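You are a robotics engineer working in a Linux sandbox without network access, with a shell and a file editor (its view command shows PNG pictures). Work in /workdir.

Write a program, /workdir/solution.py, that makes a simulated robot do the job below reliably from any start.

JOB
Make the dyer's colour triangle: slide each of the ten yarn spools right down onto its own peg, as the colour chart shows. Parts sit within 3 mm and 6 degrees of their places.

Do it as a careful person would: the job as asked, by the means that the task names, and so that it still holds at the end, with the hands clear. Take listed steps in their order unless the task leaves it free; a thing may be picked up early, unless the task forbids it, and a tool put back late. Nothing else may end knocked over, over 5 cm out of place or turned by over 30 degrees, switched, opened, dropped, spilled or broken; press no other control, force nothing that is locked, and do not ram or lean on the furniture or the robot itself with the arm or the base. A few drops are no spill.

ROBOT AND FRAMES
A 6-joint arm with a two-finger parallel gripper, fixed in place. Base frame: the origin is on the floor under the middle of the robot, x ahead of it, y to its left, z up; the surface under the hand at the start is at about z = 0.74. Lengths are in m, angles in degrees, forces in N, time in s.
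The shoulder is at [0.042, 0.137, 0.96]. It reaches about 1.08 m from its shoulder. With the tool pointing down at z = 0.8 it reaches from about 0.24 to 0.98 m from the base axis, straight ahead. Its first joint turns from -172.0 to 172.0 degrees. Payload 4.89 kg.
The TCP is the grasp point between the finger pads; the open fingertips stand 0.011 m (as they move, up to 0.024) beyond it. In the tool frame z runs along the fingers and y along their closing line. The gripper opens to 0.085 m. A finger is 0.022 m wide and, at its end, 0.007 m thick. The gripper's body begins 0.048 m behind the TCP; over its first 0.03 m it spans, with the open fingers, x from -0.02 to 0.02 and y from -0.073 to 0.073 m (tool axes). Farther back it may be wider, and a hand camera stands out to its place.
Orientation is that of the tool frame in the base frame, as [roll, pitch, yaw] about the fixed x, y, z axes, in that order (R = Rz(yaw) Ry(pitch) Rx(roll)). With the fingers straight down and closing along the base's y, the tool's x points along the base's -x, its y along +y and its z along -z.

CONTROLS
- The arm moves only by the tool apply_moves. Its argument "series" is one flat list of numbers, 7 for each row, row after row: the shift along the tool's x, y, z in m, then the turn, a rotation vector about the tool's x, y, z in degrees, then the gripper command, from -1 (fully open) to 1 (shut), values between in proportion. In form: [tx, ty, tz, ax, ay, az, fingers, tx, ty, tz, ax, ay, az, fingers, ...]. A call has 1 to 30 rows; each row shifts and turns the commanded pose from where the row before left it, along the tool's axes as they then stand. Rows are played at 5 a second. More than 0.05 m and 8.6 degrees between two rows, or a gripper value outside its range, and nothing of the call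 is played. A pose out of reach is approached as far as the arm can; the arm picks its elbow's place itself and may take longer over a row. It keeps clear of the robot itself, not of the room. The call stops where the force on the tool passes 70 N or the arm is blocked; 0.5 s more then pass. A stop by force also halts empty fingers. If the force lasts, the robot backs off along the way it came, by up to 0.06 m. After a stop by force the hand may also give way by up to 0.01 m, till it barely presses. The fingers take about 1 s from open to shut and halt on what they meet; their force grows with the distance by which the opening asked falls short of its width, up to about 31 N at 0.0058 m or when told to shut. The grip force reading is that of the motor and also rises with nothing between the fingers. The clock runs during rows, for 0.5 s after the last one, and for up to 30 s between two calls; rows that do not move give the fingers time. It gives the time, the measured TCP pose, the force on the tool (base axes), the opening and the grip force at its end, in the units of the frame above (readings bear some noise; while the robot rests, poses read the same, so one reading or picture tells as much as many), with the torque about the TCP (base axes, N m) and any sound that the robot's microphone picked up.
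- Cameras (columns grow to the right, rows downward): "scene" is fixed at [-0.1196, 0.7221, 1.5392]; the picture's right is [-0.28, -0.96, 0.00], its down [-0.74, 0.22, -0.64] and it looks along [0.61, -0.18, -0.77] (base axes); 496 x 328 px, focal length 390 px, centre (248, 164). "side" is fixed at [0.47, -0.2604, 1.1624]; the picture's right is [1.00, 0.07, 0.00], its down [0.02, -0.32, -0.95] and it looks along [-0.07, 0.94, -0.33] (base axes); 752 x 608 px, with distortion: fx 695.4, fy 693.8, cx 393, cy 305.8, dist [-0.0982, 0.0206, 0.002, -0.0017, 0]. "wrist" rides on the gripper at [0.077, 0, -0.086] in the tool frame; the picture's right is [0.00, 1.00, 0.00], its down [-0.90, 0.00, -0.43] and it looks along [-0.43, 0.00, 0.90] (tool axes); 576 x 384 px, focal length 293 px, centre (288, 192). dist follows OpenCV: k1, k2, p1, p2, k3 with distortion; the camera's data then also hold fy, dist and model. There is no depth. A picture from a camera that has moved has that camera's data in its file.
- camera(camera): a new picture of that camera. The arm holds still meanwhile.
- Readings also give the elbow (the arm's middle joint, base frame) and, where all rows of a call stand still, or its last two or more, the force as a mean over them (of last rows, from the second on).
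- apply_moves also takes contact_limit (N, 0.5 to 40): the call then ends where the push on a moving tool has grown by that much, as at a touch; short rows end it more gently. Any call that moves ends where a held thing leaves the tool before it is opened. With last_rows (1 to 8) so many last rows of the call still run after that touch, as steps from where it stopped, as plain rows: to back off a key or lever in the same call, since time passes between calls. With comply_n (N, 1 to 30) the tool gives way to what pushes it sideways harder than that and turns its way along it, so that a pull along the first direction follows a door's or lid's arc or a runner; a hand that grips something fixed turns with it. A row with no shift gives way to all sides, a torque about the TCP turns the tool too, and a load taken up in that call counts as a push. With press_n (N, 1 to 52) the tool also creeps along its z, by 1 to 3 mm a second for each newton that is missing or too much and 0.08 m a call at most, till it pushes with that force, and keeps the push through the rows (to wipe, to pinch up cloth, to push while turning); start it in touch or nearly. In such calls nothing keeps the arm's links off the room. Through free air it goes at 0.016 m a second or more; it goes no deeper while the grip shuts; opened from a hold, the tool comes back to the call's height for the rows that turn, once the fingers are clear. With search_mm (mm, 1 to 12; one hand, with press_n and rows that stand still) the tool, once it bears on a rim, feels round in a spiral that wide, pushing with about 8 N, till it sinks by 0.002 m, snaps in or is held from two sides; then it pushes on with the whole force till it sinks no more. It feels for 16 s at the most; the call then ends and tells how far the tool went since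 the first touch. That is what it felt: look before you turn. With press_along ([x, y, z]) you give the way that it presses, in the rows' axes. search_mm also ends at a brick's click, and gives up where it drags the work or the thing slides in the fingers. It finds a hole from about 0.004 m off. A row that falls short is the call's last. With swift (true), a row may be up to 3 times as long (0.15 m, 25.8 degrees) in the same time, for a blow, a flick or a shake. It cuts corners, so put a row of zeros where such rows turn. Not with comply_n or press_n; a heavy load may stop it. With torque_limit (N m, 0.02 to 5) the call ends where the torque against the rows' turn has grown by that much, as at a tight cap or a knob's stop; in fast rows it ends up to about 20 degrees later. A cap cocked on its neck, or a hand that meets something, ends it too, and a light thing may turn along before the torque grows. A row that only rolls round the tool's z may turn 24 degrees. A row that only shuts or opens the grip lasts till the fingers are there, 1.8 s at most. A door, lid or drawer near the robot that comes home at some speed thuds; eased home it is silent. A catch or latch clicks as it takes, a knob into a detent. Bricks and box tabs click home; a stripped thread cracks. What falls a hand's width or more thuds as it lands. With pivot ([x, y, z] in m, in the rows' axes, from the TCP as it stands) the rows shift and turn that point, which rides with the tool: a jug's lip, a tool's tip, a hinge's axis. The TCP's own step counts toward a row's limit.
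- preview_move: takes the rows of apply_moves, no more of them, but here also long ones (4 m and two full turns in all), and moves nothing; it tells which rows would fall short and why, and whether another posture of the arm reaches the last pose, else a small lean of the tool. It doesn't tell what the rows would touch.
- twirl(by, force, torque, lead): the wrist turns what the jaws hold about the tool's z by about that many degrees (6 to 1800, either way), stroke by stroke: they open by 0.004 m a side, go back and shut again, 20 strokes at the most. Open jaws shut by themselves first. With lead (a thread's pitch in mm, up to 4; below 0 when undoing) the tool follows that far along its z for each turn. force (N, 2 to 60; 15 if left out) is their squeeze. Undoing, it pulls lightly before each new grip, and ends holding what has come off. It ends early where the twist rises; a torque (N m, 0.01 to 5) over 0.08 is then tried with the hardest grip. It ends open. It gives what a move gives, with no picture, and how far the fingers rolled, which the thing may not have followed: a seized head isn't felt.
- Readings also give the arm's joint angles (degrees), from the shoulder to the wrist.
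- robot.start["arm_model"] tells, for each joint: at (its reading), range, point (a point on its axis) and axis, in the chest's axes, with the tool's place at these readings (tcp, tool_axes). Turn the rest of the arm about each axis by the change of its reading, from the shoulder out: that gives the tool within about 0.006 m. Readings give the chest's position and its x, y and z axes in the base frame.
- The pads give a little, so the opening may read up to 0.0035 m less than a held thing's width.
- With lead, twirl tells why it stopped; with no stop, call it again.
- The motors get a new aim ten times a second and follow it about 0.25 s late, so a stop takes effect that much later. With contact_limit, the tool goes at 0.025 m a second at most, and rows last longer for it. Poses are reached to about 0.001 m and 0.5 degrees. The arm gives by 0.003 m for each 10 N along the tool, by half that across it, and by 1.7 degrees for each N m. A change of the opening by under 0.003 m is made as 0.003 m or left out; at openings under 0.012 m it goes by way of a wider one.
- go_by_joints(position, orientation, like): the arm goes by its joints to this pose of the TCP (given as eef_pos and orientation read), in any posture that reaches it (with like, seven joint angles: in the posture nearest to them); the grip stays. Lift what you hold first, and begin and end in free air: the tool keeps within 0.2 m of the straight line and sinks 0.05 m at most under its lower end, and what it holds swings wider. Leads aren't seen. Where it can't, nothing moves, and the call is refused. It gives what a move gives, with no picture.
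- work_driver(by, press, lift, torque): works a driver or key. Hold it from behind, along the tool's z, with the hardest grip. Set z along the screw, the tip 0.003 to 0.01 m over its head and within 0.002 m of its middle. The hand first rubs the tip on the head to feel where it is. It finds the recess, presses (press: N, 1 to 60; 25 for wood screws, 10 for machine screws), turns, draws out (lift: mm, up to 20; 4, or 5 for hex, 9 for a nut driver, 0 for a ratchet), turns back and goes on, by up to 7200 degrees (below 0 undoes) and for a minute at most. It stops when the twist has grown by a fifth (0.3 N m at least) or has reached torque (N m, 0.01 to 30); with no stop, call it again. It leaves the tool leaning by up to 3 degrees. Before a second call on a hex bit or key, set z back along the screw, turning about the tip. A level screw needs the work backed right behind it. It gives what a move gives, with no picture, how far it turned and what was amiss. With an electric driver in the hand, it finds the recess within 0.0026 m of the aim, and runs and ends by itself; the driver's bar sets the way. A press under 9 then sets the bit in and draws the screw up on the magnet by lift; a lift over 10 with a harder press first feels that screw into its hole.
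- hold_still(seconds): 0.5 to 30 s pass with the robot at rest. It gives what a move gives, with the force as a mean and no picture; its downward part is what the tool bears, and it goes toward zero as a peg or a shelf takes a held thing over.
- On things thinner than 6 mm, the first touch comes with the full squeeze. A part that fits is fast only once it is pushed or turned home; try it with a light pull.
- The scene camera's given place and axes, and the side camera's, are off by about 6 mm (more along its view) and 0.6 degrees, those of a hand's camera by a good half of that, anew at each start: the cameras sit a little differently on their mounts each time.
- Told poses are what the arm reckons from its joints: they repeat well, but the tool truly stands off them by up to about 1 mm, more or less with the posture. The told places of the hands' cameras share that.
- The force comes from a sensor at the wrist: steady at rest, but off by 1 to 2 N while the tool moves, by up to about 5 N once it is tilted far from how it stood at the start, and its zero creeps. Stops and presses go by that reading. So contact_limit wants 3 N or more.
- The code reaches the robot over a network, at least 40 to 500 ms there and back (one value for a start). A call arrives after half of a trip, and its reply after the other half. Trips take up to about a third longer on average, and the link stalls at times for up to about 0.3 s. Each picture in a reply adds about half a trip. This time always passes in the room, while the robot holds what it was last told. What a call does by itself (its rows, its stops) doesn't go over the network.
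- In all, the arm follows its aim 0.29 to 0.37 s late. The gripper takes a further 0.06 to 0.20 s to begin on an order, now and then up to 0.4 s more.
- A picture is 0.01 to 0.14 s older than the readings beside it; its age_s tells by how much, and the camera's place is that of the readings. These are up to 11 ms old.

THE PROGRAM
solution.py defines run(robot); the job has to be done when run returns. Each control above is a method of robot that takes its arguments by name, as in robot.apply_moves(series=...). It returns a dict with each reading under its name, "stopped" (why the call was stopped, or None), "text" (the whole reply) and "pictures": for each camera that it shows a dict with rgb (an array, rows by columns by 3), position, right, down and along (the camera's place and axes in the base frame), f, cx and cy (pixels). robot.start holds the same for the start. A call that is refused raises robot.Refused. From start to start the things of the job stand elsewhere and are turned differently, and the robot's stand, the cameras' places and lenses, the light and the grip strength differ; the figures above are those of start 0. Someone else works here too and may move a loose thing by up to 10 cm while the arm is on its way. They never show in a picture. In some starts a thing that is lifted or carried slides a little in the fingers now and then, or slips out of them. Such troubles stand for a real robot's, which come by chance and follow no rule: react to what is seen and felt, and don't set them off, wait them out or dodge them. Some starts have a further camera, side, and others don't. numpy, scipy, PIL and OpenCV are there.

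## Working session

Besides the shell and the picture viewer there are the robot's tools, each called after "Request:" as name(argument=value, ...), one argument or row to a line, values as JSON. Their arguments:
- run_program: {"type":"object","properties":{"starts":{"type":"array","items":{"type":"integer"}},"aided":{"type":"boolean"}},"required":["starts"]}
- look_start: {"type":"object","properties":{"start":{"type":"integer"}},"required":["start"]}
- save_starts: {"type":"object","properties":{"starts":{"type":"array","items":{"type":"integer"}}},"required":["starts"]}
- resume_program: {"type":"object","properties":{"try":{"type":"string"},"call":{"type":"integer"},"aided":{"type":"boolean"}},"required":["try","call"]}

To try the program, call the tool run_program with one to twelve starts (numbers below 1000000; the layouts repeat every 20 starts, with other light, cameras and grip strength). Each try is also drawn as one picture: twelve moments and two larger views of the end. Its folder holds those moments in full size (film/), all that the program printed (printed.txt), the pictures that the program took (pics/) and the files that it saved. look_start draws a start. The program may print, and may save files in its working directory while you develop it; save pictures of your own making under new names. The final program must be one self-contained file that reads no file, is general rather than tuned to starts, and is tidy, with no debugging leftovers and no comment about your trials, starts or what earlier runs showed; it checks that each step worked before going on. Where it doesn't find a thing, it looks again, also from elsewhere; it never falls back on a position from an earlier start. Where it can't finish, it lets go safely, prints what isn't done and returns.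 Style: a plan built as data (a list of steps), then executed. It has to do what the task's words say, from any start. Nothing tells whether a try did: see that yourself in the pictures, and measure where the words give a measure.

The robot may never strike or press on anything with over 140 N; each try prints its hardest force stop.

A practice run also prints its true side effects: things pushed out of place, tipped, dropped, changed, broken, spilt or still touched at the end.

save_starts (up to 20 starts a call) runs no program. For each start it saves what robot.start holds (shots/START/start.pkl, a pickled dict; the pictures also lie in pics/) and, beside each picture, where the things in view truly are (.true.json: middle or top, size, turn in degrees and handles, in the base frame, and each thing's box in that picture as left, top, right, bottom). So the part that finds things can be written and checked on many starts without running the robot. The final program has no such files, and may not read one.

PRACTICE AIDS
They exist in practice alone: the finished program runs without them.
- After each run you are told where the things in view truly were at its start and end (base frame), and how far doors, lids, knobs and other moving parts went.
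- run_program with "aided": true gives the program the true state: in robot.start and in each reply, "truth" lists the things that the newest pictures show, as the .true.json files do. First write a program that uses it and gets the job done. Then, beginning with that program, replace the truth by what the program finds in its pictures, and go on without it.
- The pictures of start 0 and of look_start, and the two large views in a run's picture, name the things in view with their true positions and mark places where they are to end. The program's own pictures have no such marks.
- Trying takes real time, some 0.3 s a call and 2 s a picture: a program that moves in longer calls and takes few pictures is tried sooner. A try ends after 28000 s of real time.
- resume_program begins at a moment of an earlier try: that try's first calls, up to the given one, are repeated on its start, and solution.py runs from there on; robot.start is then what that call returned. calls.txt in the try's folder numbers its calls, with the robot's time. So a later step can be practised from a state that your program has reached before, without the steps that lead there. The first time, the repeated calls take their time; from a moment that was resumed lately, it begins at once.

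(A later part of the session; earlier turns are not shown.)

```bash
cd /workdir && ls && cat build.sh && wc -l src/main.py && sed -n 1,420p src/main.py
```

```text
build.sh
pics
runs
shots
solution.py
src
start0
tmp
#!/bin/bash
cd /workdir
if [ "$1" = final ]; then cp src/main.py solution.py; else cat src/main.py src/debug.py $1 > solution.py; fi
python3 -c "import solution" && wc -l solution.py
1399 src/main.py
"""Slides ten yarn spools onto the pegs of the dyer's colour triangle."""
from collections import Counter
from dataclasses import dataclass, replace
from functools import cache, cached_property
from itertools import islice, product

import cv2
import numpy as np
from scipy.optimize import least_squares, minimize
from scipy.spatial.transform import Rotation

# ---------------------------------------------------------------- the things

CHART = (("yellow",), ("gold", "green"), ("orange", "brown", "teal"), ("red", "pink", "purple", "blue"))
# colour: hue, its tolerance (degrees), least and greatest saturation
YARN = {"yellow": (51, 9, .52, 2), "gold": (35, 8, .58, 2), "green": (105, 25, .28, 2), "orange": (15, 9, .57, 2),
        "brown": (24, 8, .24, .57), "teal": (180, 22, .28, 2), "red": (359, 9, .45, 2), "pink": (335, 14, .36, 2),
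        "purple": (271, 20, .27, 2), "blue": (231, 18, .36, 2)}
COLOURS = list(YARN)

TABLE_Z, MAT_THICKNESS, BOARD_THICKNESS = 0.74, 0.009, 0.018
MAT_OUTLINE = np.array([[-.34, -.16], [.34, -.16], [.34, .16], [-.34, .16]])
BOARD_OUTLINE = np.array([[-.1495, -.0985], [.1495, -.0985], [.1495, -.0693], [.0249, .1472], [-.0249, .1472],
                          [-.1495, -.0693]])
PEG_PITCH, PEG_RADIUS, PEG_HEIGHT = 0.064, 0.004, 0.036
SPOOL_RADIUS, SPOOL_END_RADIUS, SPOOL_LENGTH = 0.0166, 0.015, 0.046
CORE_RADIUS, BORE_RADIUS = 0.0053, 0.00433
RINGED, RING_RADIUS = ("yellow", "red", "blue"), 0.018      # rings printed round the corner pegs
CHART_WIDTH, CHART_HEIGHT, CHART_LEAN = 0.42, 0.268, np.radians(27)
LATTICE = {colour: np.array([k - row / 2, (2 - row) * 3 ** .5 / 2])
           for row, colours in enumerate(CHART) for k, colour in enumerate(colours)}

UP = np.array([0., 0., 1.])


def unit(v):
    return v / np.maximum(np.linalg.norm(v, axis=-1, keepdims=True), 1e-12)


def wrap(degrees):
    return (degrees + 180) % 360 - 180


def bearing(v):
    return np.degrees(np.arctan2(v[1], v[0]))


def level(degrees):
    return np.array([np.cos(np.radians(degrees)), np.sin(np.radians(degrees)), 0.])


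def circle(axis, count):
    """Unit vectors all round an axis."""
    first = unit(np.cross(axis, np.eye(3)[np.argmin(np.abs(axis))]))
    angles = np.linspace(0, 2 * np.pi, count, endpoint=False)[:, None]
    return np.cos(angles) * first + np.sin(angles) * np.cross(axis, first)


@dataclass(frozen=True)
class Frame:
    """The place of a thing that stands level."""
    x: float
    y: float
    z: float
    yaw: float

    @property
    def origin(self):
        return np.array([self.x, self.y, self.z])

    @property
    def axes(self):
        return np.array([level(self.yaw), level(self.yaw + 90), UP])

    def to_base(self, points):
        points = np.asarray(points, float)
        return points @ self.axes[:points.shape[-1]] + self.origin

    def to_local(self, points):
        return (points - self.origin) @ self.axes.T


def peg_foot(board, colour):
    return board.to_base(LATTICE[colour] * PEG_PITCH)


def chart_disc(colour):
    """The middle of a colour's disc, from the middle of the chart's front foot."""
    across, up = LATTICE[colour] * [.0755, .0704] + [0, .136]
    return np.array([across, up * np.sin(CHART_LEAN), up * np.cos(CHART_LEAN)])


def outside(outline, points):
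    """How far points lie outside a convex, anticlockwise outline."""
    along = unit(np.roll(outline, -1, 0) - outline)
    normals = np.c_[along[:, 1], -along[:, 0]]
    return (points[..., :2] @ normals.T - (normals * outline).sum(1)).max(-1)


@dataclass(frozen=True)
class Spool:
    centre: np.ndarray
    axis: np.ndarray

    @property
    def top(self):
        return self.centre + self.axis * SPOOL_LENGTH / 2

    @property
    def foot(self):
        return self.centre - self.axis * SPOOL_LENGTH / 2

    @property
    def upright(self):
        return self.axis[2] > .995

    def hull(self):
        round_ = circle(self.axis, 20)
        rings = ((-.5, SPOOL_END_RADIUS), (-.38, SPOOL_RADIUS), (.38, SPOOL_RADIUS), (.5, SPOOL_END_RADIUS))
        return np.vstack([self.centre + self.axis * SPOOL_LENGTH * at + round_ * radius for at, radius in rings])


def standing(foot):
    return Spool(foot + UP * SPOOL_LENGTH / 2, UP)


# ---------------------------------------------------------------- pictures

FINGER_ROW = 212    # rows of the wrist picture above this one never show the fingers


def camera_turn(picture):
    return Rotation.from_matrix(np.array([picture[key] for key in ("right", "down", "along")]).T)


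class View:
    """A picture with its camera; trim corrects the camera's seat (shift, turn), white its colour cast."""

    def __init__(self, picture, trim=np.zeros(6), white=np.ones(3)):
        self.picture = picture
        self.rgb = np.asarray(picture["rgb"], np.float32)
        self.white = np.float32(white)
        self.focal = picture["f"]
        self.middle = np.array([picture["cx"], picture["cy"]]) - .5
        self.seat(trim)

    def seat(self, trim):
        told = camera_turn(self.picture)
        self.origin = np.asarray(self.picture["position"]) + told.apply(trim[:3])
        self.axes = (told * Rotation.from_rotvec(trim[3:])).as_matrix()

    def project(self, points):
        local = (points - self.origin) @ self.axes
        return self.middle + self.focal * local[..., :2] / np.maximum(local[..., 2:], 1e-3)

    def ray(self, pixels):
        flat = (np.asarray(pixels) - self.middle) / self.focal
        return unit(np.concatenate([flat, np.ones_like(flat[..., :1])], -1) @ self.axes.T)

    def on_level(self, pixels, z):
        ray = self.ray(pixels)
        return self.origin + ray * (z - self.origin[2]) / np.minimum(ray[..., 2:], -1e-3)

    def scale(self, point):
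        """Pixels to the metre at a point."""
        return self.focal / max((point - self.origin) @ self.axes[:, 2], 1e-3)

    def shows(self, pixels, margin=0, last_row=None):
        rows, columns = self.rgb.shape[:2]
        u, v = pixels[..., 0], pixels[..., 1]
        return (u >= margin) & (u <= columns - 1 - margin) & (v >= margin) & (v <= (last_row or rows - 1) - margin)

    def silhouette(self, points, grow=0):
        mask = np.zeros(self.rgb.shape[:2], np.uint8)
        hull = cv2.convexHull(np.int32(np.clip(self.project(points), -4000, 4000) * 16))
        cv2.fillConvexPoly(mask, hull, 1, shift=4)
        return (cv2.dilate(mask, np.ones((2 * grow + 1,) * 2)) if grow else mask) > 0

    def plan(self, image, grid, z):
        """The image as it falls on a level grid of points, and where the grid is in view."""
        pixels = self.project(np.dstack([grid, np.full(grid.shape[:2], z)]))
        return sample(image, np.clip(pixels, -9, 9999)), self.shows(pixels)

    @cached_property
    def pale(self):
        """The weakest channel: high on white and cream, low on yarn and on the mat."""
        return self.rgb.min(2)

    @cached_property
    def hsv(self):
        return cv2.cvtColor(cv2.GaussianBlur(self.rgb, (0, 0), .9) / self.white, cv2.COLOR_RGB2HSV)

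    @cached_property
    def labels(self):
        """For each pixel the number of its yarn colour, or -1."""
        hue, saturation, value = cv2.split(self.hsv)
        glare = cv2.dilate(self.rgb[..., 0], np.ones((3, 3))) > 252
        hue = hue - 4 * (glare & (hue < 70))
        shaded_brown = (value < 40) & (np.abs(hue - 26) < 8)
        saturation = np.where(shaded_brown, np.minimum(saturation, .5), saturation)
        misfit = np.array([np.where((saturation > least) & (saturation < most), np.abs(wrap(hue - own)) / span, 9)
                           for own, span, least, most in YARN.values()])
        return np.where((misfit.min(0) < 1) & (value > 12), misfit.argmin(0), -1)

    def dyed(self, colour):
        return np.float32(self.labels == COLOURS.index(colour))


def sample(image, pixels):
    pixels = np.float32(pixels)
    grid = pixels if pixels.ndim == 3 else pixels[None]
    values = cv2.remap(np.float32(image), grid, None, cv2.INTER_LINEAR, borderMode=cv2.BORDER_REPLICATE)
    return values if pixels.ndim == 3 else values[0]


def square_grid(middle, half, cell):
    steps = np.arange(-half, half + cell / 2, cell)
    return np.dstack(np.meshgrid(middle[0] + steps, middle[1] + steps))


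def find_along(image, pixels, normals, reach, ridge=False):
    """Where along each normal the image rises most steeply (or has a ridge): offset in pixels, strength."""
    offsets = np.arange(-reach - 2, reach + 2.01, .5)
    profile = sample(image, pixels[:, None] + normals[:, None] * offsets[:, None])
    signal = (profile - profile.min(1, keepdims=True))[:, 1:-1] if ridge else profile[:, 2:] - profile[:, :-2]
    best = 3 + np.argmax(signal[:, 3:-3], 1)
    rows, near = np.arange(len(best))[:, None], best[:, None] + np.arange(-3, 4)
    peak = signal[rows[:, 0], best]
    weight = np.maximum(signal[rows, near] - (.6 if ridge else .3) * peak[:, None], 1e-6)
    return (weight * offsets[1:-1][near]).sum(1) / weight.sum(1), peak


def image_normals(view, points, tangents, inner):
    """Pixels of contour points and their normals, which point away from the inner point."""
    pixels = view.project(points)
    along = unit(view.project(points + 1e-4 * tangents) - pixels)
    normals = np.c_[along[:, 1], -along[:, 0]]
    return pixels, normals * np.sign(((pixels - view.project(inner)) * normals).sum(1))[:, None]


# ---------------------------------------------------------------- finding the board, the mat and the chart

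def match_outline(view, outline, z, middle, half, cell, yaws, sign=1, inner_band=1.):
    """For each yaw the best (score, frame) of an outline that is paler (sign -1: darker) than its surroundings."""
    grid = square_grid(middle, half, cell)
    plan, shown = view.plan(np.log(cv2.GaussianBlur(view.pale, (0, 0), .8) + 15), grid, z)
    plan = np.where(shown, plan, plan[shown].mean() if shown.any() else 0).astype(np.float32)
    patch = square_grid((0, 0), cell * np.ceil((np.linalg.norm(outline, axis=1).max() + .03) / cell), cell)
    matches = []
    for yaw in yaws:
        beyond = outside(outline, patch @ Frame(0, 0, 0, yaw).axes[:2, :2].T)
        inner, outer = (beyond < 0) & (beyond > -inner_band), (beyond >= 0) & (beyond < .025)
        step = np.float32(inner / inner.sum() - outer / outer.sum()) * sign / 2
        mean, contrast = cv2.filter2D(plan, -1, np.abs(step)), cv2.filter2D(plan, -1, step)
        score = contrast / np.sqrt(np.maximum(cv2.filter2D(plan ** 2, -1, np.abs(step)) - mean ** 2, 0) + .02)
        best = np.unravel_index(np.argmax(score * shown), score.shape)
        matches.append((float(score[best]), Frame(*grid[best], z, yaw)))
    return matches


def board_guesses(view, z, middle, half, cell):
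    """Likely places of the board, best first: its outline, with red and yellow at their corners."""
    guesses = []
    near = {colour: cv2.dilate(view.dyed(colour), np.ones((7, 7))) for colour in ("red", "yellow")}
    for score, board in match_outline(view, BOARD_OUTLINE, z, middle, half, cell, range(0, 360, 4)):
        for colour, image in near.items():
            ring = peg_foot(board, colour) + .013 * circle(UP, 8)
            score += .12 * sample(image, view.project(ring)).mean()
        guesses.append((score, board))
    return sorted(guesses, key=lambda guess: -guess[0])


def find_mat(view, board):
    def best(cell, yaws):
        return max(match_outline(view, MAT_OUTLINE, board.z - BOARD_THICKNESS, board.origin, .55, cell, yaws, -1, .03),
                   key=lambda match: match[0])
    return best(.003, best(.006, range(0, 180, 4))[1].yaw + np.arange(-3, 3.1, .75))[1]


def find_chart(view, board, table_z):
    """The standing chart, by its ten discs: (how many of them were matched, frame)."""
    cell = .005
    grid = square_grid(board.origin, .6, cell)
    plans = {}
    for colour in COLOURS:
        plan, shown = view.plan(view.dyed(colour), grid, table_z + chart_disc(colour)[2])
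        plans[colour] = cv2.GaussianBlur(plan * shown, (0, 0), 2)
    matches = []
    for yaw in range(0, 360, 2):
        score = 0
        for colour, plan in plans.items():
            shift = Frame(0, 0, 0, yaw).to_base(chart_disc(colour))[:2] / cell
            score = score + cv2.warpAffine(plan, np.c_[np.eye(2), -shift], plan.shape)
        best = np.unravel_index(np.argmax(score), score.shape)
        matches.append((float(score[best]), Frame(*grid[best], table_z, yaw)))
    return max(matches, key=lambda match: match[0])


def white_of(view, board):
    """The colour cast, from the grey mat round the board."""
    ring = np.vstack([board.to_base(np.linspace(a, b, 30) * grown) for grown in (1.15, 1.25, 1.35)
                      for a, b in zip(BOARD_OUTLINE, np.roll(BOARD_OUTLINE, -1, 0))])
    pixels = view.project(ring - UP * BOARD_THICKNESS)
    colours = sample(cv2.blur(view.rgb, (5, 5)), pixels)[view.shows(pixels)]
    grey = colours[(colours.min(1) > .75 * colours.max(1)) & (colours.min(1) > 25) & (colours.max(1) < 150)]
    return np.median(grey / grey.mean(1, keepdims=True), 0) if len(grey) > 30 else view.white


# ---------------------------------------------------------------- measuring the board

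RIM_BIAS, PEG_BIAS = .5, -.4    # pixels by which white spreads over its dark neighbours


def peg_contour(view, foot):
    round_ = circle(UP, 12)
    towards = (view.origin - foot) * [1, 1, 0]
    facing = round_ @ towards > PEG_RADIUS
    points = [foot + round_ * PEG_RADIUS + np.where(facing, 0, PEG_HEIGHT - .002)[:, None] * UP]
    tangents = [np.cross(UP, round_)]
    if np.linalg.norm(towards) > 5 * PEG_RADIUS:
        heights = np.linspace(.2, .8, 4)[:, None] * PEG_HEIGHT * UP
        for side in (-1, 1):
            points.append(foot + heights + side * PEG_RADIUS * np.cross(UP, unit(towards)))
            tangents.append(np.tile(UP, (4, 1)))
    return np.vstack(points), np.vstack(tangents), foot + UP * PEG_HEIGHT / 2


def rim_contour(view, board):
    """The stretches of the board's upper rim whose side face is hidden from the camera."""
    corners = board.to_base(BOARD_OUTLINE)
    points, tangents = [], []
    for start, end in zip(corners, np.roll(corners, -1, 0)):
        along, length = unit(end - start), np.linalg.norm(end - start)
        if (view.origin - start) @ np.cross(along, UP) < .01:
            steps = np.linspace(.009, length - .009, max(3, int(length / .01)))[:, None]
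            points.append(start + steps * along)
            tangents.append(np.tile(along, (len(steps), 1)))
    return np.vstack(points), np.vstack(tangents), board.origin


class BoardEdges:
    """The board's rim and pegs, matched with the edges of one picture."""

    def __init__(self, view, board, hidden, reach):
        contours = [rim_contour(view, board)] + [peg_contour(view, peg_foot(board, colour)) for colour in COLOURS]
        points = np.vstack([contour[0] for contour in contours])
        pixels, normals = (np.vstack(part) for part in zip(*(image_normals(view, *contour) for contour in contours)))
        on_rim = np.arange(len(points)) < len(contours[0][0])
        sought = view.shows(pixels, 4, FINGER_ROW + 4) & (sample(hidden, pixels) == 0)
        paler = np.where(on_rim[:, None], -normals, normals)
        offset, slope = find_along(view.rgb[..., 2], pixels, paler, reach)
        found = pixels + offset[:, None] * paler - np.where(on_rim, RIM_BIAS, PEG_BIAS)[:, None] * normals
        good = sought & (slope > 10)
        self.view, self.sought = view, int(sought.sum())
        self.points, self.found, self.normals = board.to_local(points[good]), found[good], normals[good]

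    def errors(self, board):
        return ((self.found - self.view.project(board.to_base(self.points))) * self.normals).sum(1)

    def agreement(self, board):
        return (np.abs(self.errors(board)) < 1).sum() / max(self.sought, 10)


def shifted(board, change):
    return Frame(board.x + change[0], board.y + change[1], board.z + change[2], board.yaw + change[3] / .003)


def fit_board(view, board, hidden, reaches=(5, 3, 2), z_weight=3000):
    """Refines the board's place in one picture: (frame, share of its edges that agree)."""
    height = board.z
    for reach in reaches:
        edges = BoardEdges(view, board, hidden, reach)

        def errors(change):
            moved = shifted(board, change)
            return np.r_[edges.errors(moved), change * 300, (moved.z - height) * z_weight]
        fit = least_squares(errors, np.zeros(4), x_scale=.001, loss="soft_l1" if reach > 3 else "cauchy", f_scale=.5)
        board = shifted(board, fit.x)
    return board, BoardEdges(view, board, hidden, 2).agreement(board)


def fit_trim(sightings, board_z):
    """The wrist camera's true seat from (view, board, hidden) seen from several sides:
    (trim, board, the largest disagreement between the views)."""
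    edges = [BoardEdges(view, board, hidden, 2) for view, board, hidden in sightings]
    first = sightings[0][1]

    def errors(q):
        parts = [q[:3] / .006, q[3:6] / .007, [(first.z + q[8] - board_z) / .002], q[10:] / .0006]
        for k, matched in enumerate(edges):
            matched.view.seat(q[:6])
            misses = matched.errors(shifted(first, q[6:10] + q[10 + 4 * k:14 + 4 * k]))
            parts.append(misses / (1 + misses ** 2) ** .25 / .5)
        return np.concatenate(parts)
    q = least_squares(errors, np.zeros(10 + 4 * len(edges)), x_scale=.001).x
    return q[:6], shifted(first, q[6:10]), np.abs(q[10:]).max()


# ---------------------------------------------------------------- finding and measuring spools

def centre_core(view, top):
    """Refines the middle of an upright spool's core at the given height; None if it is no clean circle."""
    round_ = circle(UP, 24)
    for _ in range(3):
        scale = view.scale(top)
        pixels, normals = image_normals(view, top + round_ * CORE_RADIUS, np.cross(UP, round_), top)
        offset, contrast = find_along(view.pale, pixels, normals, max(1, round(.002 * scale)), ridge=True)
        radial = ((view.on_level(pixels + offset[:, None] * normals, top[2]) - top) * round_).sum(1)
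        terms = np.c_[round_[:, :2], np.ones(len(round_))]
        fit = np.linalg.lstsq(terms, radial, rcond=None)[0]
        top = top + np.r_[fit[:2], 0]
    clean = np.median(np.abs(radial - terms @ fit)) < max(.0004, .3 / scale) and np.percentile(contrast, 20) > 6
    return top if clean and .75 < fit[2] / CORE_RADIUS < 1.25 else None


def yarn_colour(view, spool):
    """The colour of the yarn round a spool's core, or None."""
    face = np.vstack([spool.top + radius * circle(spool.axis, 24) for radius in (.009, .011, .013)])
    pixels = view.project(face)
    if view.shows(pixels).mean() < .7:
```

```bash
cd /workdir && sed -n 420,900p src/main.py
```

```text
    if view.shows(pixels).mean() < .7:
        return None
    u, v = np.int32(np.round(pixels[view.shows(pixels)])).T
    if (view.labels[v, u] >= 0).mean() < .6:
        return None
    votes = np.bincount(view.labels[v, u] + 1, minlength=len(COLOURS) + 1)[1:] / len(u)
    body = view.labels[view.silhouette(spool.hull())]
    votes = (votes + .02) * (np.bincount(body + 1, minlength=len(COLOURS) + 1)[1:] / max(len(body), 1))
    return COLOURS[int(np.argmax(votes))]


def find_cores(view, heights):
    """Upright spools by their dark bore in a cream core: a list of (score, colour, middle of the top)."""
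    cores = []
    for z in heights:
        above = view.origin[2] - z
        cell = .0008
        grid = square_grid(view.on_level(view.middle, z), min(1.3 * above, .48), cell)
        plan, shown = view.plan(view.pale, grid, z)
        radius = np.linalg.norm(square_grid((0, 0), 12 * cell, cell), axis=2)
        blur = np.hypot(.0008, 1.1 * above / view.focal)
        pattern = np.float32(np.exp(-.5 * ((radius - CORE_RADIUS) / blur) ** 2) + .2 * (radius > CORE_RADIUS))
        score = np.pad(cv2.matchTemplate(plan, pattern, cv2.TM_CCOEFF_NORMED), 12) * shown
        for peak in zip(*np.nonzero((score > .45) & (score == cv2.dilate(score, np.ones((15, 15)))))):
            top = np.r_[grid[peak], z]
            colour = yarn_colour(view, standing(top - UP * SPOOL_LENGTH))
            top = centre_core(view, top) if colour else None
            if top is not None and view.shows(view.project(top), CORE_RADIUS * view.scale(top)):
                cores.append((float(score[peak]), colour, top))
    return sorted(cores, key=lambda core: -core[0])


def yarn_patches(view, colour, unknown, z):
    """Patches of a yarn colour that are about as large as a spool: their middles at the given height."""
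    mask = cv2.morphologyEx(np.uint8(view.dyed(colour) * ~unknown), cv2.MORPH_OPEN, np.ones((4, 4)))
    count, _, boxes, middles = cv2.connectedComponentsWithStats(cv2.morphologyEx(mask, cv2.MORPH_CLOSE, np.ones((5, 5))))
    patches = []
    for k in range(1, count):
        point = view.on_level(middles[k], z)
        area = boxes[k, cv2.CC_STAT_AREA] / view.scale(point) ** 2 * (view.ray(middles[k]) @ view.axes[:, 2])
        if .2 < area / (2 * SPOOL_RADIUS * SPOOL_LENGTH) < 2:
            patches.append(point)
    return patches


class Outline:
    """Compares a spool's silhouette with the yarn that one picture shows round a point."""

    def __init__(self, view, colour, unknown, point):
        half = int(.05 * view.scale(point))
        self.view, self.corner = view, np.round(view.project(point)) - half
        window = square_grid((half, half), half, 1) + self.corner
        dyed = cv2.morphologyEx(view.dyed(colour), cv2.MORPH_CLOSE, np.ones((3, 3)))
        dyed = sample(cv2.morphologyEx(dyed, cv2.MORPH_OPEN, np.ones((3, 3))), window)
        self.known = view.shows(window) & (sample(unknown, window) == 0)
        self.yarn = dyed * self.known

    def cover(self, points):
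        mask = np.zeros(self.yarn.shape, np.uint8)
        corners = np.clip(self.view.project(points) - self.corner, -2000, 2000)
        return cv2.fillConvexPoly(mask, cv2.convexHull(np.int32(corners * 16)), 255, cv2.LINE_AA, 4) / np.float32(255)

    def overlap(self, spool):
        near_end = spool.top if (self.view.origin - spool.centre) @ spool.axis > 0 else spool.foot
        counted = self.known * (1 - self.cover(near_end + circle(spool.axis, 10) * 1.3 * CORE_RADIUS))
        model = self.cover(spool.hull()) * counted
        both = (model * self.yarn).sum()
        return both / (model.sum() + (self.yarn * counted).sum() - both + 1)


def fit_outlines(outlines, guesses, build, steps):
    """The spool, built from its parameters, that covers the yarn best: (spool, overlap)."""
    def misfit(q):
        spool = build(q)
        return 1 - np.mean([outline.overlap(spool) for outline in outlines])

    def refine(q):
        simplex = q + np.vstack([np.zeros(len(q)), np.diag(steps)])
        return minimize(misfit, q, method="Nelder-Mead", options={"initial_simplex": simplex, "maxfev": 45 * len(q)})
    best = refine(min(map(refine, sorted(np.array(guesses), key=misfit)[:3]), key=lambda fit: fit.fun).x)
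    return build(best.x), 1 - best.fun


def loose_spool(q):
    """A spool from its middle, the bearing of its axis and the axis's rise."""
    axis = level(q[3]) * np.cos(np.radians(q[4])) + UP * np.sin(np.radians(q[4]))
    return Spool(np.array(q[:3]), axis if axis[2] >= 0 else -axis)


def gripped_spool(q):
    """A spool in the tool's frame from its middle and its swing between the pads."""
    return Spool(np.array(q[:3]), np.array([np.sin(q[3] / .03), 0, -np.cos(q[3] / .03)]))


def fit_gripped(view, pose, held):
    """Refines a spool under the hand by the edge of its bore, whose size tells the distance, and by its lower rim:
    (spool in the tool's frame, whether the bore was clear, whether the rim was)."""
    q = first = np.r_[held.centre, .03 * np.arctan2(held.axis[0], -held.axis[2])]
    for reach in (4, 3, 2):
        spool = pose.carry(gripped_spool(q))
        bore_round, rim_round = circle(spool.axis, 32), circle(spool.axis, 72)
        rim_round = rim_round[rim_round @ pose.axes[:, 0] > .7]
        points = np.vstack([spool.top + bore_round * BORE_RADIUS, spool.foot + rim_round * SPOOL_END_RADIUS])
        on_bore = np.arange(len(points)) < len(bore_round)
        pixels, normals = image_normals(view, points, np.cross(spool.axis, np.vstack([bore_round, rim_round])), spool.top)
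        offset, slope = find_along(view.pale, pixels, normals, reach)
        found, sharp = pixels + offset[:, None] * normals, slope > np.where(on_bore, 4, 12)
        local = (points - pose.position) @ pose.axes

        def errors(new, old=q):
            turn = Rotation.from_rotvec([0, (old[3] - new[3]) / .03, 0])
            moved = pose.to_base(turn.apply(local - old[:3]) + new[:3])
            misses = ((found - view.project(moved)) * normals).sum(1) * sharp
            return np.r_[misses * np.where(on_bore, 1, .3), (new - first) * [100, 50, 50, 300]]
        q = least_squares(errors, q, x_scale=.001, loss="soft_l1", f_scale=.3).x
        close = sharp & (np.abs(errors(q)[:-4]) < .45)
    return gripped_spool(q), close[on_bore].mean() > .8, close[~on_bore].sum() >= 7


# ---------------------------------------------------------------- the arm

FULL_OPENING = 0.085
SLACKS = (0.019, 0.011, 0.007)  # by which the open fingers may be wider than the spool, roomiest first
CAMERA = np.array([.077, 0, -.086])
GRIP_DEPTH = 0.011              # of the TCP under an upright spool's top
TILT_RANGE = (-42, 54)          # beyond these the hand's cameras come too near the table


class Trouble(Exception):
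    """A step did not work out; it may be tried again after a fresh look."""


@dataclass(frozen=True)
class Pose:
    """The tool points down; its camera looks towards heading, and tilt leans the wrist that way."""
    position: np.ndarray
    heading: float
    tilt: float = 0.

    @property
    def axes(self):
        return Rotation.from_euler("ZY", [self.heading, self.tilt + 180], degrees=True).as_matrix()

    def to_base(self, points):
        return points @ self.axes.T + self.position

    def carry(self, held):
        return Spool(self.to_base(held.centre), self.axes @ held.axis)

    def take(self, spool):
        """A spool in the tool's frame."""
        axis = spool.axis @ self.axes
        return Spool((spool.centre - self.position) @ self.axes, axis if axis[2] < 0 else -axis)

    def raised(self, by):
        return replace(self, position=self.position + UP * by)


def posed(local, target, heading, tilt=0.):
    """The pose that brings a point of the tool's frame to the target."""
    return Pose(target - Pose(target, heading, tilt).axes @ local, heading, tilt)


def viewpoint(target, heading, distance, slant, tilt=0.):
    """The pose from which the wrist camera sees the target, slant degrees off the tool's axis."""
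    ray = np.array([-np.sin(np.radians(slant)), 0, np.cos(np.radians(slant))])
    return posed(CAMERA + ray * distance, target, heading, tilt)


def tilt_to_stand(held):
    return float(np.degrees(np.arctan2(held.axis[0], -held.axis[2])))


def by_its_ends(held):
    return abs(held.axis[1]) > .7


def grip_width(held):
    return SPOOL_LENGTH if by_its_ends(held) else 2 * SPOOL_RADIUS


def resting(held):
    """How a held spool is put down: (the hand's tilt, whether the spool then stands upright)."""
    if by_its_ends(held):
        return 0., False
    tilt = tilt_to_stand(held)
    lean = np.clip(tilt, *TILT_RANGE)
    fingertips = posed(held.foot, np.zeros(3), 0, lean).to_base(hand_points(grip_width(held)))[:, 2].min()
    if abs(tilt - lean) <= 4 and (fingertips > 0 or abs(tilt) < 20):
        return lean, True
    return np.clip(tilt - 90 * np.sign(tilt), *TILT_RANGE), False


def between(start, end, step, turn):
    """Poses from start to end; the heading turns the way that keeps the last joint off its stops."""
    outwards = bearing(start.position)
    swing = wrap(bearing(end.position) - outwards)
    swing += wrap(end.heading - bearing(end.position)) - wrap(start.heading - outwards)
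    lean = end.tilt - start.tilt
    count = int(max(1, np.ceil(np.linalg.norm(end.position - start.position) / step), np.ceil(np.hypot(swing, lean) / turn)))
    return [Pose(start.position + (end.position - start.position) * share, start.heading + swing * share,
                 start.tilt + lean * share) for share in np.arange(1, count + 1) / count]


def box_edges(low, high):
    counts = np.int32(np.ceil(np.abs(np.subtract(high, low)) / .012)) + 1
    index = np.indices(counts).reshape(3, -1).T
    index = index[((index == 0) | (index == counts - 1)).sum(1) >= 2]
    return low + index / (counts - 1) * np.subtract(high, low)


@cache
def hand_points(opening):
    """Points on the edges of the fingers, the gripper and its cameras, in the tool's frame."""
    inner, tip = opening / 2, .024 - .013 * (opening / FULL_OPENING) ** 2
    finger = np.vstack([box_edges((-.011, inner, tip - .038), (.011, inner + .008, tip)),
                        box_edges((-.007, inner, tip - .038), (.007, inner + .014, tip - .008)),
                        box_edges((-.018, inner, -.06), (.018, inner + .03, tip - .04))])
    return np.vstack([finger, finger * [1, -1, 1],
                      box_edges((-.02, -.073, -.09), (.02, .073, -.048)),
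                      box_edges((-.04, -.04, -.19), (.04, .04, -.08)),
                      box_edges((.066, -.02, -.118), (.106, .02, -.078)),
                      box_edges((-.062, -.025, -.118), (-.033, .025, -.079))])


def wrist_points(pose):
    """Middles of the wrist's housings."""
    middle = pose.to_base(np.array([0, 0, -.242]))
    reach = middle[:2] - [.06, 0]
    side = level(bearing(reach) + 90 - np.degrees(np.arcsin(min(1, .137 / np.linalg.norm(reach)))))
    second = middle + .1 * unit(np.cross(side, pose.axes[:, 2]))
    return np.array([middle, second, second - .065 * side, second - .13 * side])


class Arm:
    """Moves the tool between poses and keeps track of the pose that was last commanded."""

    def __init__(self, robot):
        self.robot, self.opening = robot, FULL_OPENING
        self.read(robot.start)
        self.aim = self.pose
        picture = robot.start["pictures"]["wrist"]
        to_camera = camera_turn(picture).inv()
        self.mount_turn, self.mount_shift = to_camera * self.turn, to_camera.apply(self.position - picture["position"])

    def read(self, reading):
        self.reading, self.position = reading, np.array(reading["eef_pos"], float)
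        self.turn = Rotation.from_euler("xyz", reading["orientation"], degrees=True)

    def picture(self):
        """A wrist picture; its camera's place also tells where the tool has settled."""
        picture = self.robot.camera(camera="wrist")["pictures"]["wrist"]
        turn = camera_turn(picture)
        self.turn, self.position = turn * self.mount_turn, picture["position"] + turn.apply(self.mount_shift)
        return picture

    @property
    def pose(self):
        _, across, along = self.turn.as_matrix().T
        heading = bearing(across) - 90
        return Pose(self.position, wrap(heading), np.degrees(np.arctan2(-along @ level(heading), -along[2])))

    def path(self, stops, step=.045, turn=8.):
        poses = [self.aim]
        for stop in stops:
            poses += between(poses[-1], stop, step, turn)
        return poses

    def rows(self, poses):
        grip = 1 - 2 * self.opening / FULL_OPENING
        return [[*(new.position - old.position) @ old.axes,
                 *Rotation.from_matrix(old.axes.T @ new.axes).as_rotvec(degrees=True), grip]
                for old, new in zip(poses, poses[1:])]

    def reaches(self, stops):
        try:
            reply = self.robot.preview_move(series=np.ravel(self.rows(self.path(stops, .25, 40.))).tolist())
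        except self.robot.Refused:
            return False
        return "short" not in reply["text"]

    def play(self, rows, goal, **guards):
        """Plays rows; the aim is then the goal, drawn a little towards the reading, or the reading if far off."""
        self.read(self.robot.apply_moves(series=np.ravel(rows).tolist(), **guards))
        now = self.pose
        miss, twist, lean = now.position - goal.position, wrap(now.heading - goal.heading), now.tilt - goal.tilt
        arrived = np.linalg.norm(miss) < .003 and max(abs(twist), abs(lean)) < 1.5
        share = np.where(np.abs(miss) < .0015, .2, 1.)
        turn_share = .2 if max(abs(twist), abs(lean)) < .7 else 1.
        self.aim = Pose(goal.position + miss * share, goal.heading + twist * turn_share, goal.tilt + lean * turn_share)
        return arrived and not self.reading["stopped"]

    def go(self, *stops, step=.045, **guards):
        """Moves through the stops; False if the arm was stopped or fell short."""
        poses = self.path(stops, step)
        for first in range(0, len(poses) - 1, 30):
            part = poses[first:first + 31]
            if not self.play(self.rows(part), part[-1], **guards):
                return False
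        return True

    def set_fingers(self, opening):
        self.opening = opening
        self.play(self.rows([self.aim, self.aim]), self.aim)

    def feel_in(self):
        """Feels round under a light push until what the tool holds sinks in."""
        down = (-UP @ self.aim.axes).tolist()
        self.play(self.rows([self.aim] * 6), self.aim, press_n=9, search_mm=4, press_along=down)

    def holds(self, held):
        return self.opening == 0 and abs(self.reading["grip_width"] - grip_width(held) + .001) < .0065


# ---------------------------------------------------------------- what stands where

class World:
    def __init__(self):
        self.board = self.mat = self.chart = None
        self.spools = {}        # colour: where it was last seen, unless it is in the hand

    @property
    def levels(self):
        """Heights of the board, the mat and the table."""
        return self.board.z - np.cumsum([0, BOARD_THICKNESS, MAT_THICKNESS])

    def floor(self, point):
        if outside(BOARD_OUTLINE, self.board.to_local(point)) < .004:
            return self.levels[0]
        return self.levels[1 if outside(MAT_OUTLINE, self.mat.to_local(point)) < .002 else 2]

    def floor_gap(self, points):
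        gaps = [points[:, 2] - self.levels[2]]
        for frame, outline in ((self.board, BOARD_OUTLINE), (self.mat, MAT_OUTLINE)):
            local = frame.to_local(points)
            gaps.append(np.maximum(outside(outline, local), local[:, 2]))
        return np.min(gaps)

    def gap(self, points, ignore=None):
        """The least distance of the points from the pegs, the spools and the chart."""
        bodies = [(peg_foot(self.board, colour), UP, PEG_RADIUS, PEG_HEIGHT) for colour in COLOURS]
        bodies += [(spool.centre, spool.axis, SPOOL_RADIUS, SPOOL_LENGTH / 2)
                   for colour, spool in self.spools.items() if colour != ignore]
        middles, axes, radii, halves = (np.array(part) for part in zip(*bodies))
        offsets = points[:, None] - middles
        along = (offsets * axes).sum(2)
        across = np.sqrt(np.maximum((offsets ** 2).sum(2) - along ** 2, 0))
        gap = np.maximum(across - radii, np.abs(along) - halves).min()
        if self.chart:
            x, y, z = self.chart.to_local(points).T
            face = z * np.sin(CHART_LEAN) - y * np.cos(CHART_LEAN)
            gap = min(gap, np.max([face, np.abs(x) - CHART_WIDTH / 2, z - CHART_HEIGHT], 0).min() - .002)
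        return gap

    def room(self, pose, opening, ignore=None, held=None):
        """The least distance of the hand, the wrist and a held spool from things; negative if under a surface."""
        hand, wrist = pose.to_base(hand_points(opening)), wrist_points(pose)
        if self.floor_gap(hand) < .0015 or self.floor_gap(wrist) < .075:
            return -1.
        if held:
            hand = np.vstack([hand, pose.carry(held).hull()])
        return min(self.gap(hand, ignore), self.gap(wrist, ignore) - .065)

    def seated(self, colour):
        spool = self.spools.get(colour)
        return bool(spool and spool.upright and np.linalg.norm(spool.foot - peg_foot(self.board, colour)) < .0025)

    def in_way(self, colour):
        """The other spools that stand or lie where this colour has to go."""
        foot = peg_foot(self.board, colour)
        return [other for other, spool in self.spools.items()
                if other != colour and np.linalg.norm((spool.hull() - foot)[:, :2], axis=1).min() < SPOOL_RADIUS + .012]

    def neighbours(self, colour):
        """The spools close to this one, nearest first."""
        distances = {other: np.linalg.norm(spool.centre - self.spools[colour].centre) for other, spool in self.spools.items()}
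        return [other for other in sorted(distances, key=distances.get) if other != colour and distances[other] < .075]

    def hidden(self, view, but=None):
        """The part of a picture that known spools take up."""
        mask = np.zeros(view.pale.shape, bool)
        for colour, spool in self.spools.items():
            if colour != but and view.shows(view.project(spool.centre), -60):
                mask |= view.silhouette(spool.hull(), 3)
        return mask

    def lookalikes(self, view, colour):
        """The part of a picture where this colour may be hidden or may be something other than its spool."""
        mask = self.hidden(view, colour) & (view.labels != COLOURS.index(colour))
        for name in COLOURS:
            foot = peg_foot(self.board, name)
            mask |= view.silhouette(np.vstack([foot + UP * z + PEG_RADIUS * circle(UP, 8) for z in (0, PEG_HEIGHT)]), 1)
        if colour in RINGED:
            mask |= view.silhouette(peg_foot(self.board, colour) + RING_RADIUS * circle(UP, 16), 2)
        if self.chart:
            face = self.chart.to_base(chart_disc(colour))
            normal = self.chart.to_base([0, -np.cos(CHART_LEAN), np.sin(CHART_LEAN)]) - self.chart.origin
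            mask |= view.silhouette(face + .036 * circle(normal, 12))
        return mask

    def note_cores(self, view, skip=None):
        """Enters the upright spools that a picture shows and returns their colours."""
        seen = set()
        for _, colour, top in find_cores(view, self.levels[:2] + SPOOL_LENGTH):
            pixel = view.project(top)
            printed = np.linalg.norm(view.on_level(pixel, self.board.z) - peg_foot(self.board, colour)) < .008
            if colour in seen or colour == skip or (printed and colour in RINGED):
                continue
            tops = [view.on_level(pixel, z + SPOOL_LENGTH) for z in self.levels]
            top = min(tops, key=lambda top: abs(top[2] - SPOOL_LENGTH - self.floor(top)))
            self.spools[colour] = standing(top - UP * SPOOL_LENGTH)
            seen.add(colour)
        return seen


# ---------------------------------------------------------------- the job

class Dyer:
    def __init__(self, robot):
        self.robot, self.arm, self.world = robot, Arm(robot), World()
        self.trim, self.white = np.zeros(6), np.array([1.05, 1., .95])
        self.holding = self.held = None     # the colour in the hand, and that spool in the tool's frame
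        self.failed_grasps = []

    # ---- looking and moving

    def look(self):
        return View(self.arm.picture(), self.trim, self.white)

    def go(self, *stops, **options):
        arrived = self.arm.go(*stops, **options)
        self.check_grip()
        if not arrived:
            raise Trouble(f"the arm did not arrive ({self.arm.reading['stopped'] or 'out of reach'})")

    def check_grip(self):
        if self.holding and not self.arm.holds(self.held):
            colour, self.holding, self.held = self.holding, None, None
            raise Trouble(f"the {colour} spool left the fingers")

    def room(self, pose, ignore=None):
        opening = grip_width(self.held) if self.holding else self.arm.opening
        return self.world.room(pose, opening, ignore, self.held)

    def route(self, goal):
        """Stops that lead to the goal: up, across and down, as low as is clear; None if none is."""
        start = self.arm.aim
        lowest = max(min(start.position[2], goal.position[2]), self.world.board.z + .096)
        for height in lowest + np.array([0, .04, .08, .14, .22]):
            ends = [pose.raised(max(0, height - pose.position[2])) for pose in (start, goal)]
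            if all(self.room(pose) > .008 for pose in ends[:1] + between(*ends, .025, 12.)):
                stops = [stop for stop, pose in zip(ends, (start, goal)) if stop.position[2] > pose.position[2] + 1e-4]
                return stops + [goal]
        return None

    def travel(self, goals, then=lambda goal: []):
        """Goes to the first goal that has a clear route and, with the stops after it, is in reach; settles there."""
        for goal in goals:
            stops = self.route(goal)
            if stops and self.arm.reaches(stops + then(goal)):
                self.go(*stops, goal)
                return goal
        raise Trouble("no clear way there")

    def headings(self, point, span=90, step=15):
        """Headings at a point, those nearest to straight outwards first."""
        return [bearing(point) + turn for turn in sorted(range(-span, span + 1, step), key=abs)]

    def look_at(self, point, distance, slant, turn=0, tilts=(0, -15, -30)):
        poses = (viewpoint(point, heading + turn, distance * farther, slant, tilt) for farther in (1, 1.4)
                 for heading in self.headings(point, 60, 30) for tilt in tilts)
        self.travel(pose for pose in poses if self.room(pose) > .015)
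        return self.look()

    def look_from_high(self, point, turn=0, distance=.5, tilt=0.):
        """A picture from above everything on the table."""
        for lower in (0, .06, .12):
            pose = viewpoint(point, bearing(point) + turn, distance - lower, 13, tilt)
            start = self.arm.aim.raised(max(0, min(pose.position[2], point[2] + .3) - self.arm.aim.position[2]))
            for stops in ([start, pose], self.world.mat and self.route(pose)):
                if stops and self.arm.reaches(stops):
```

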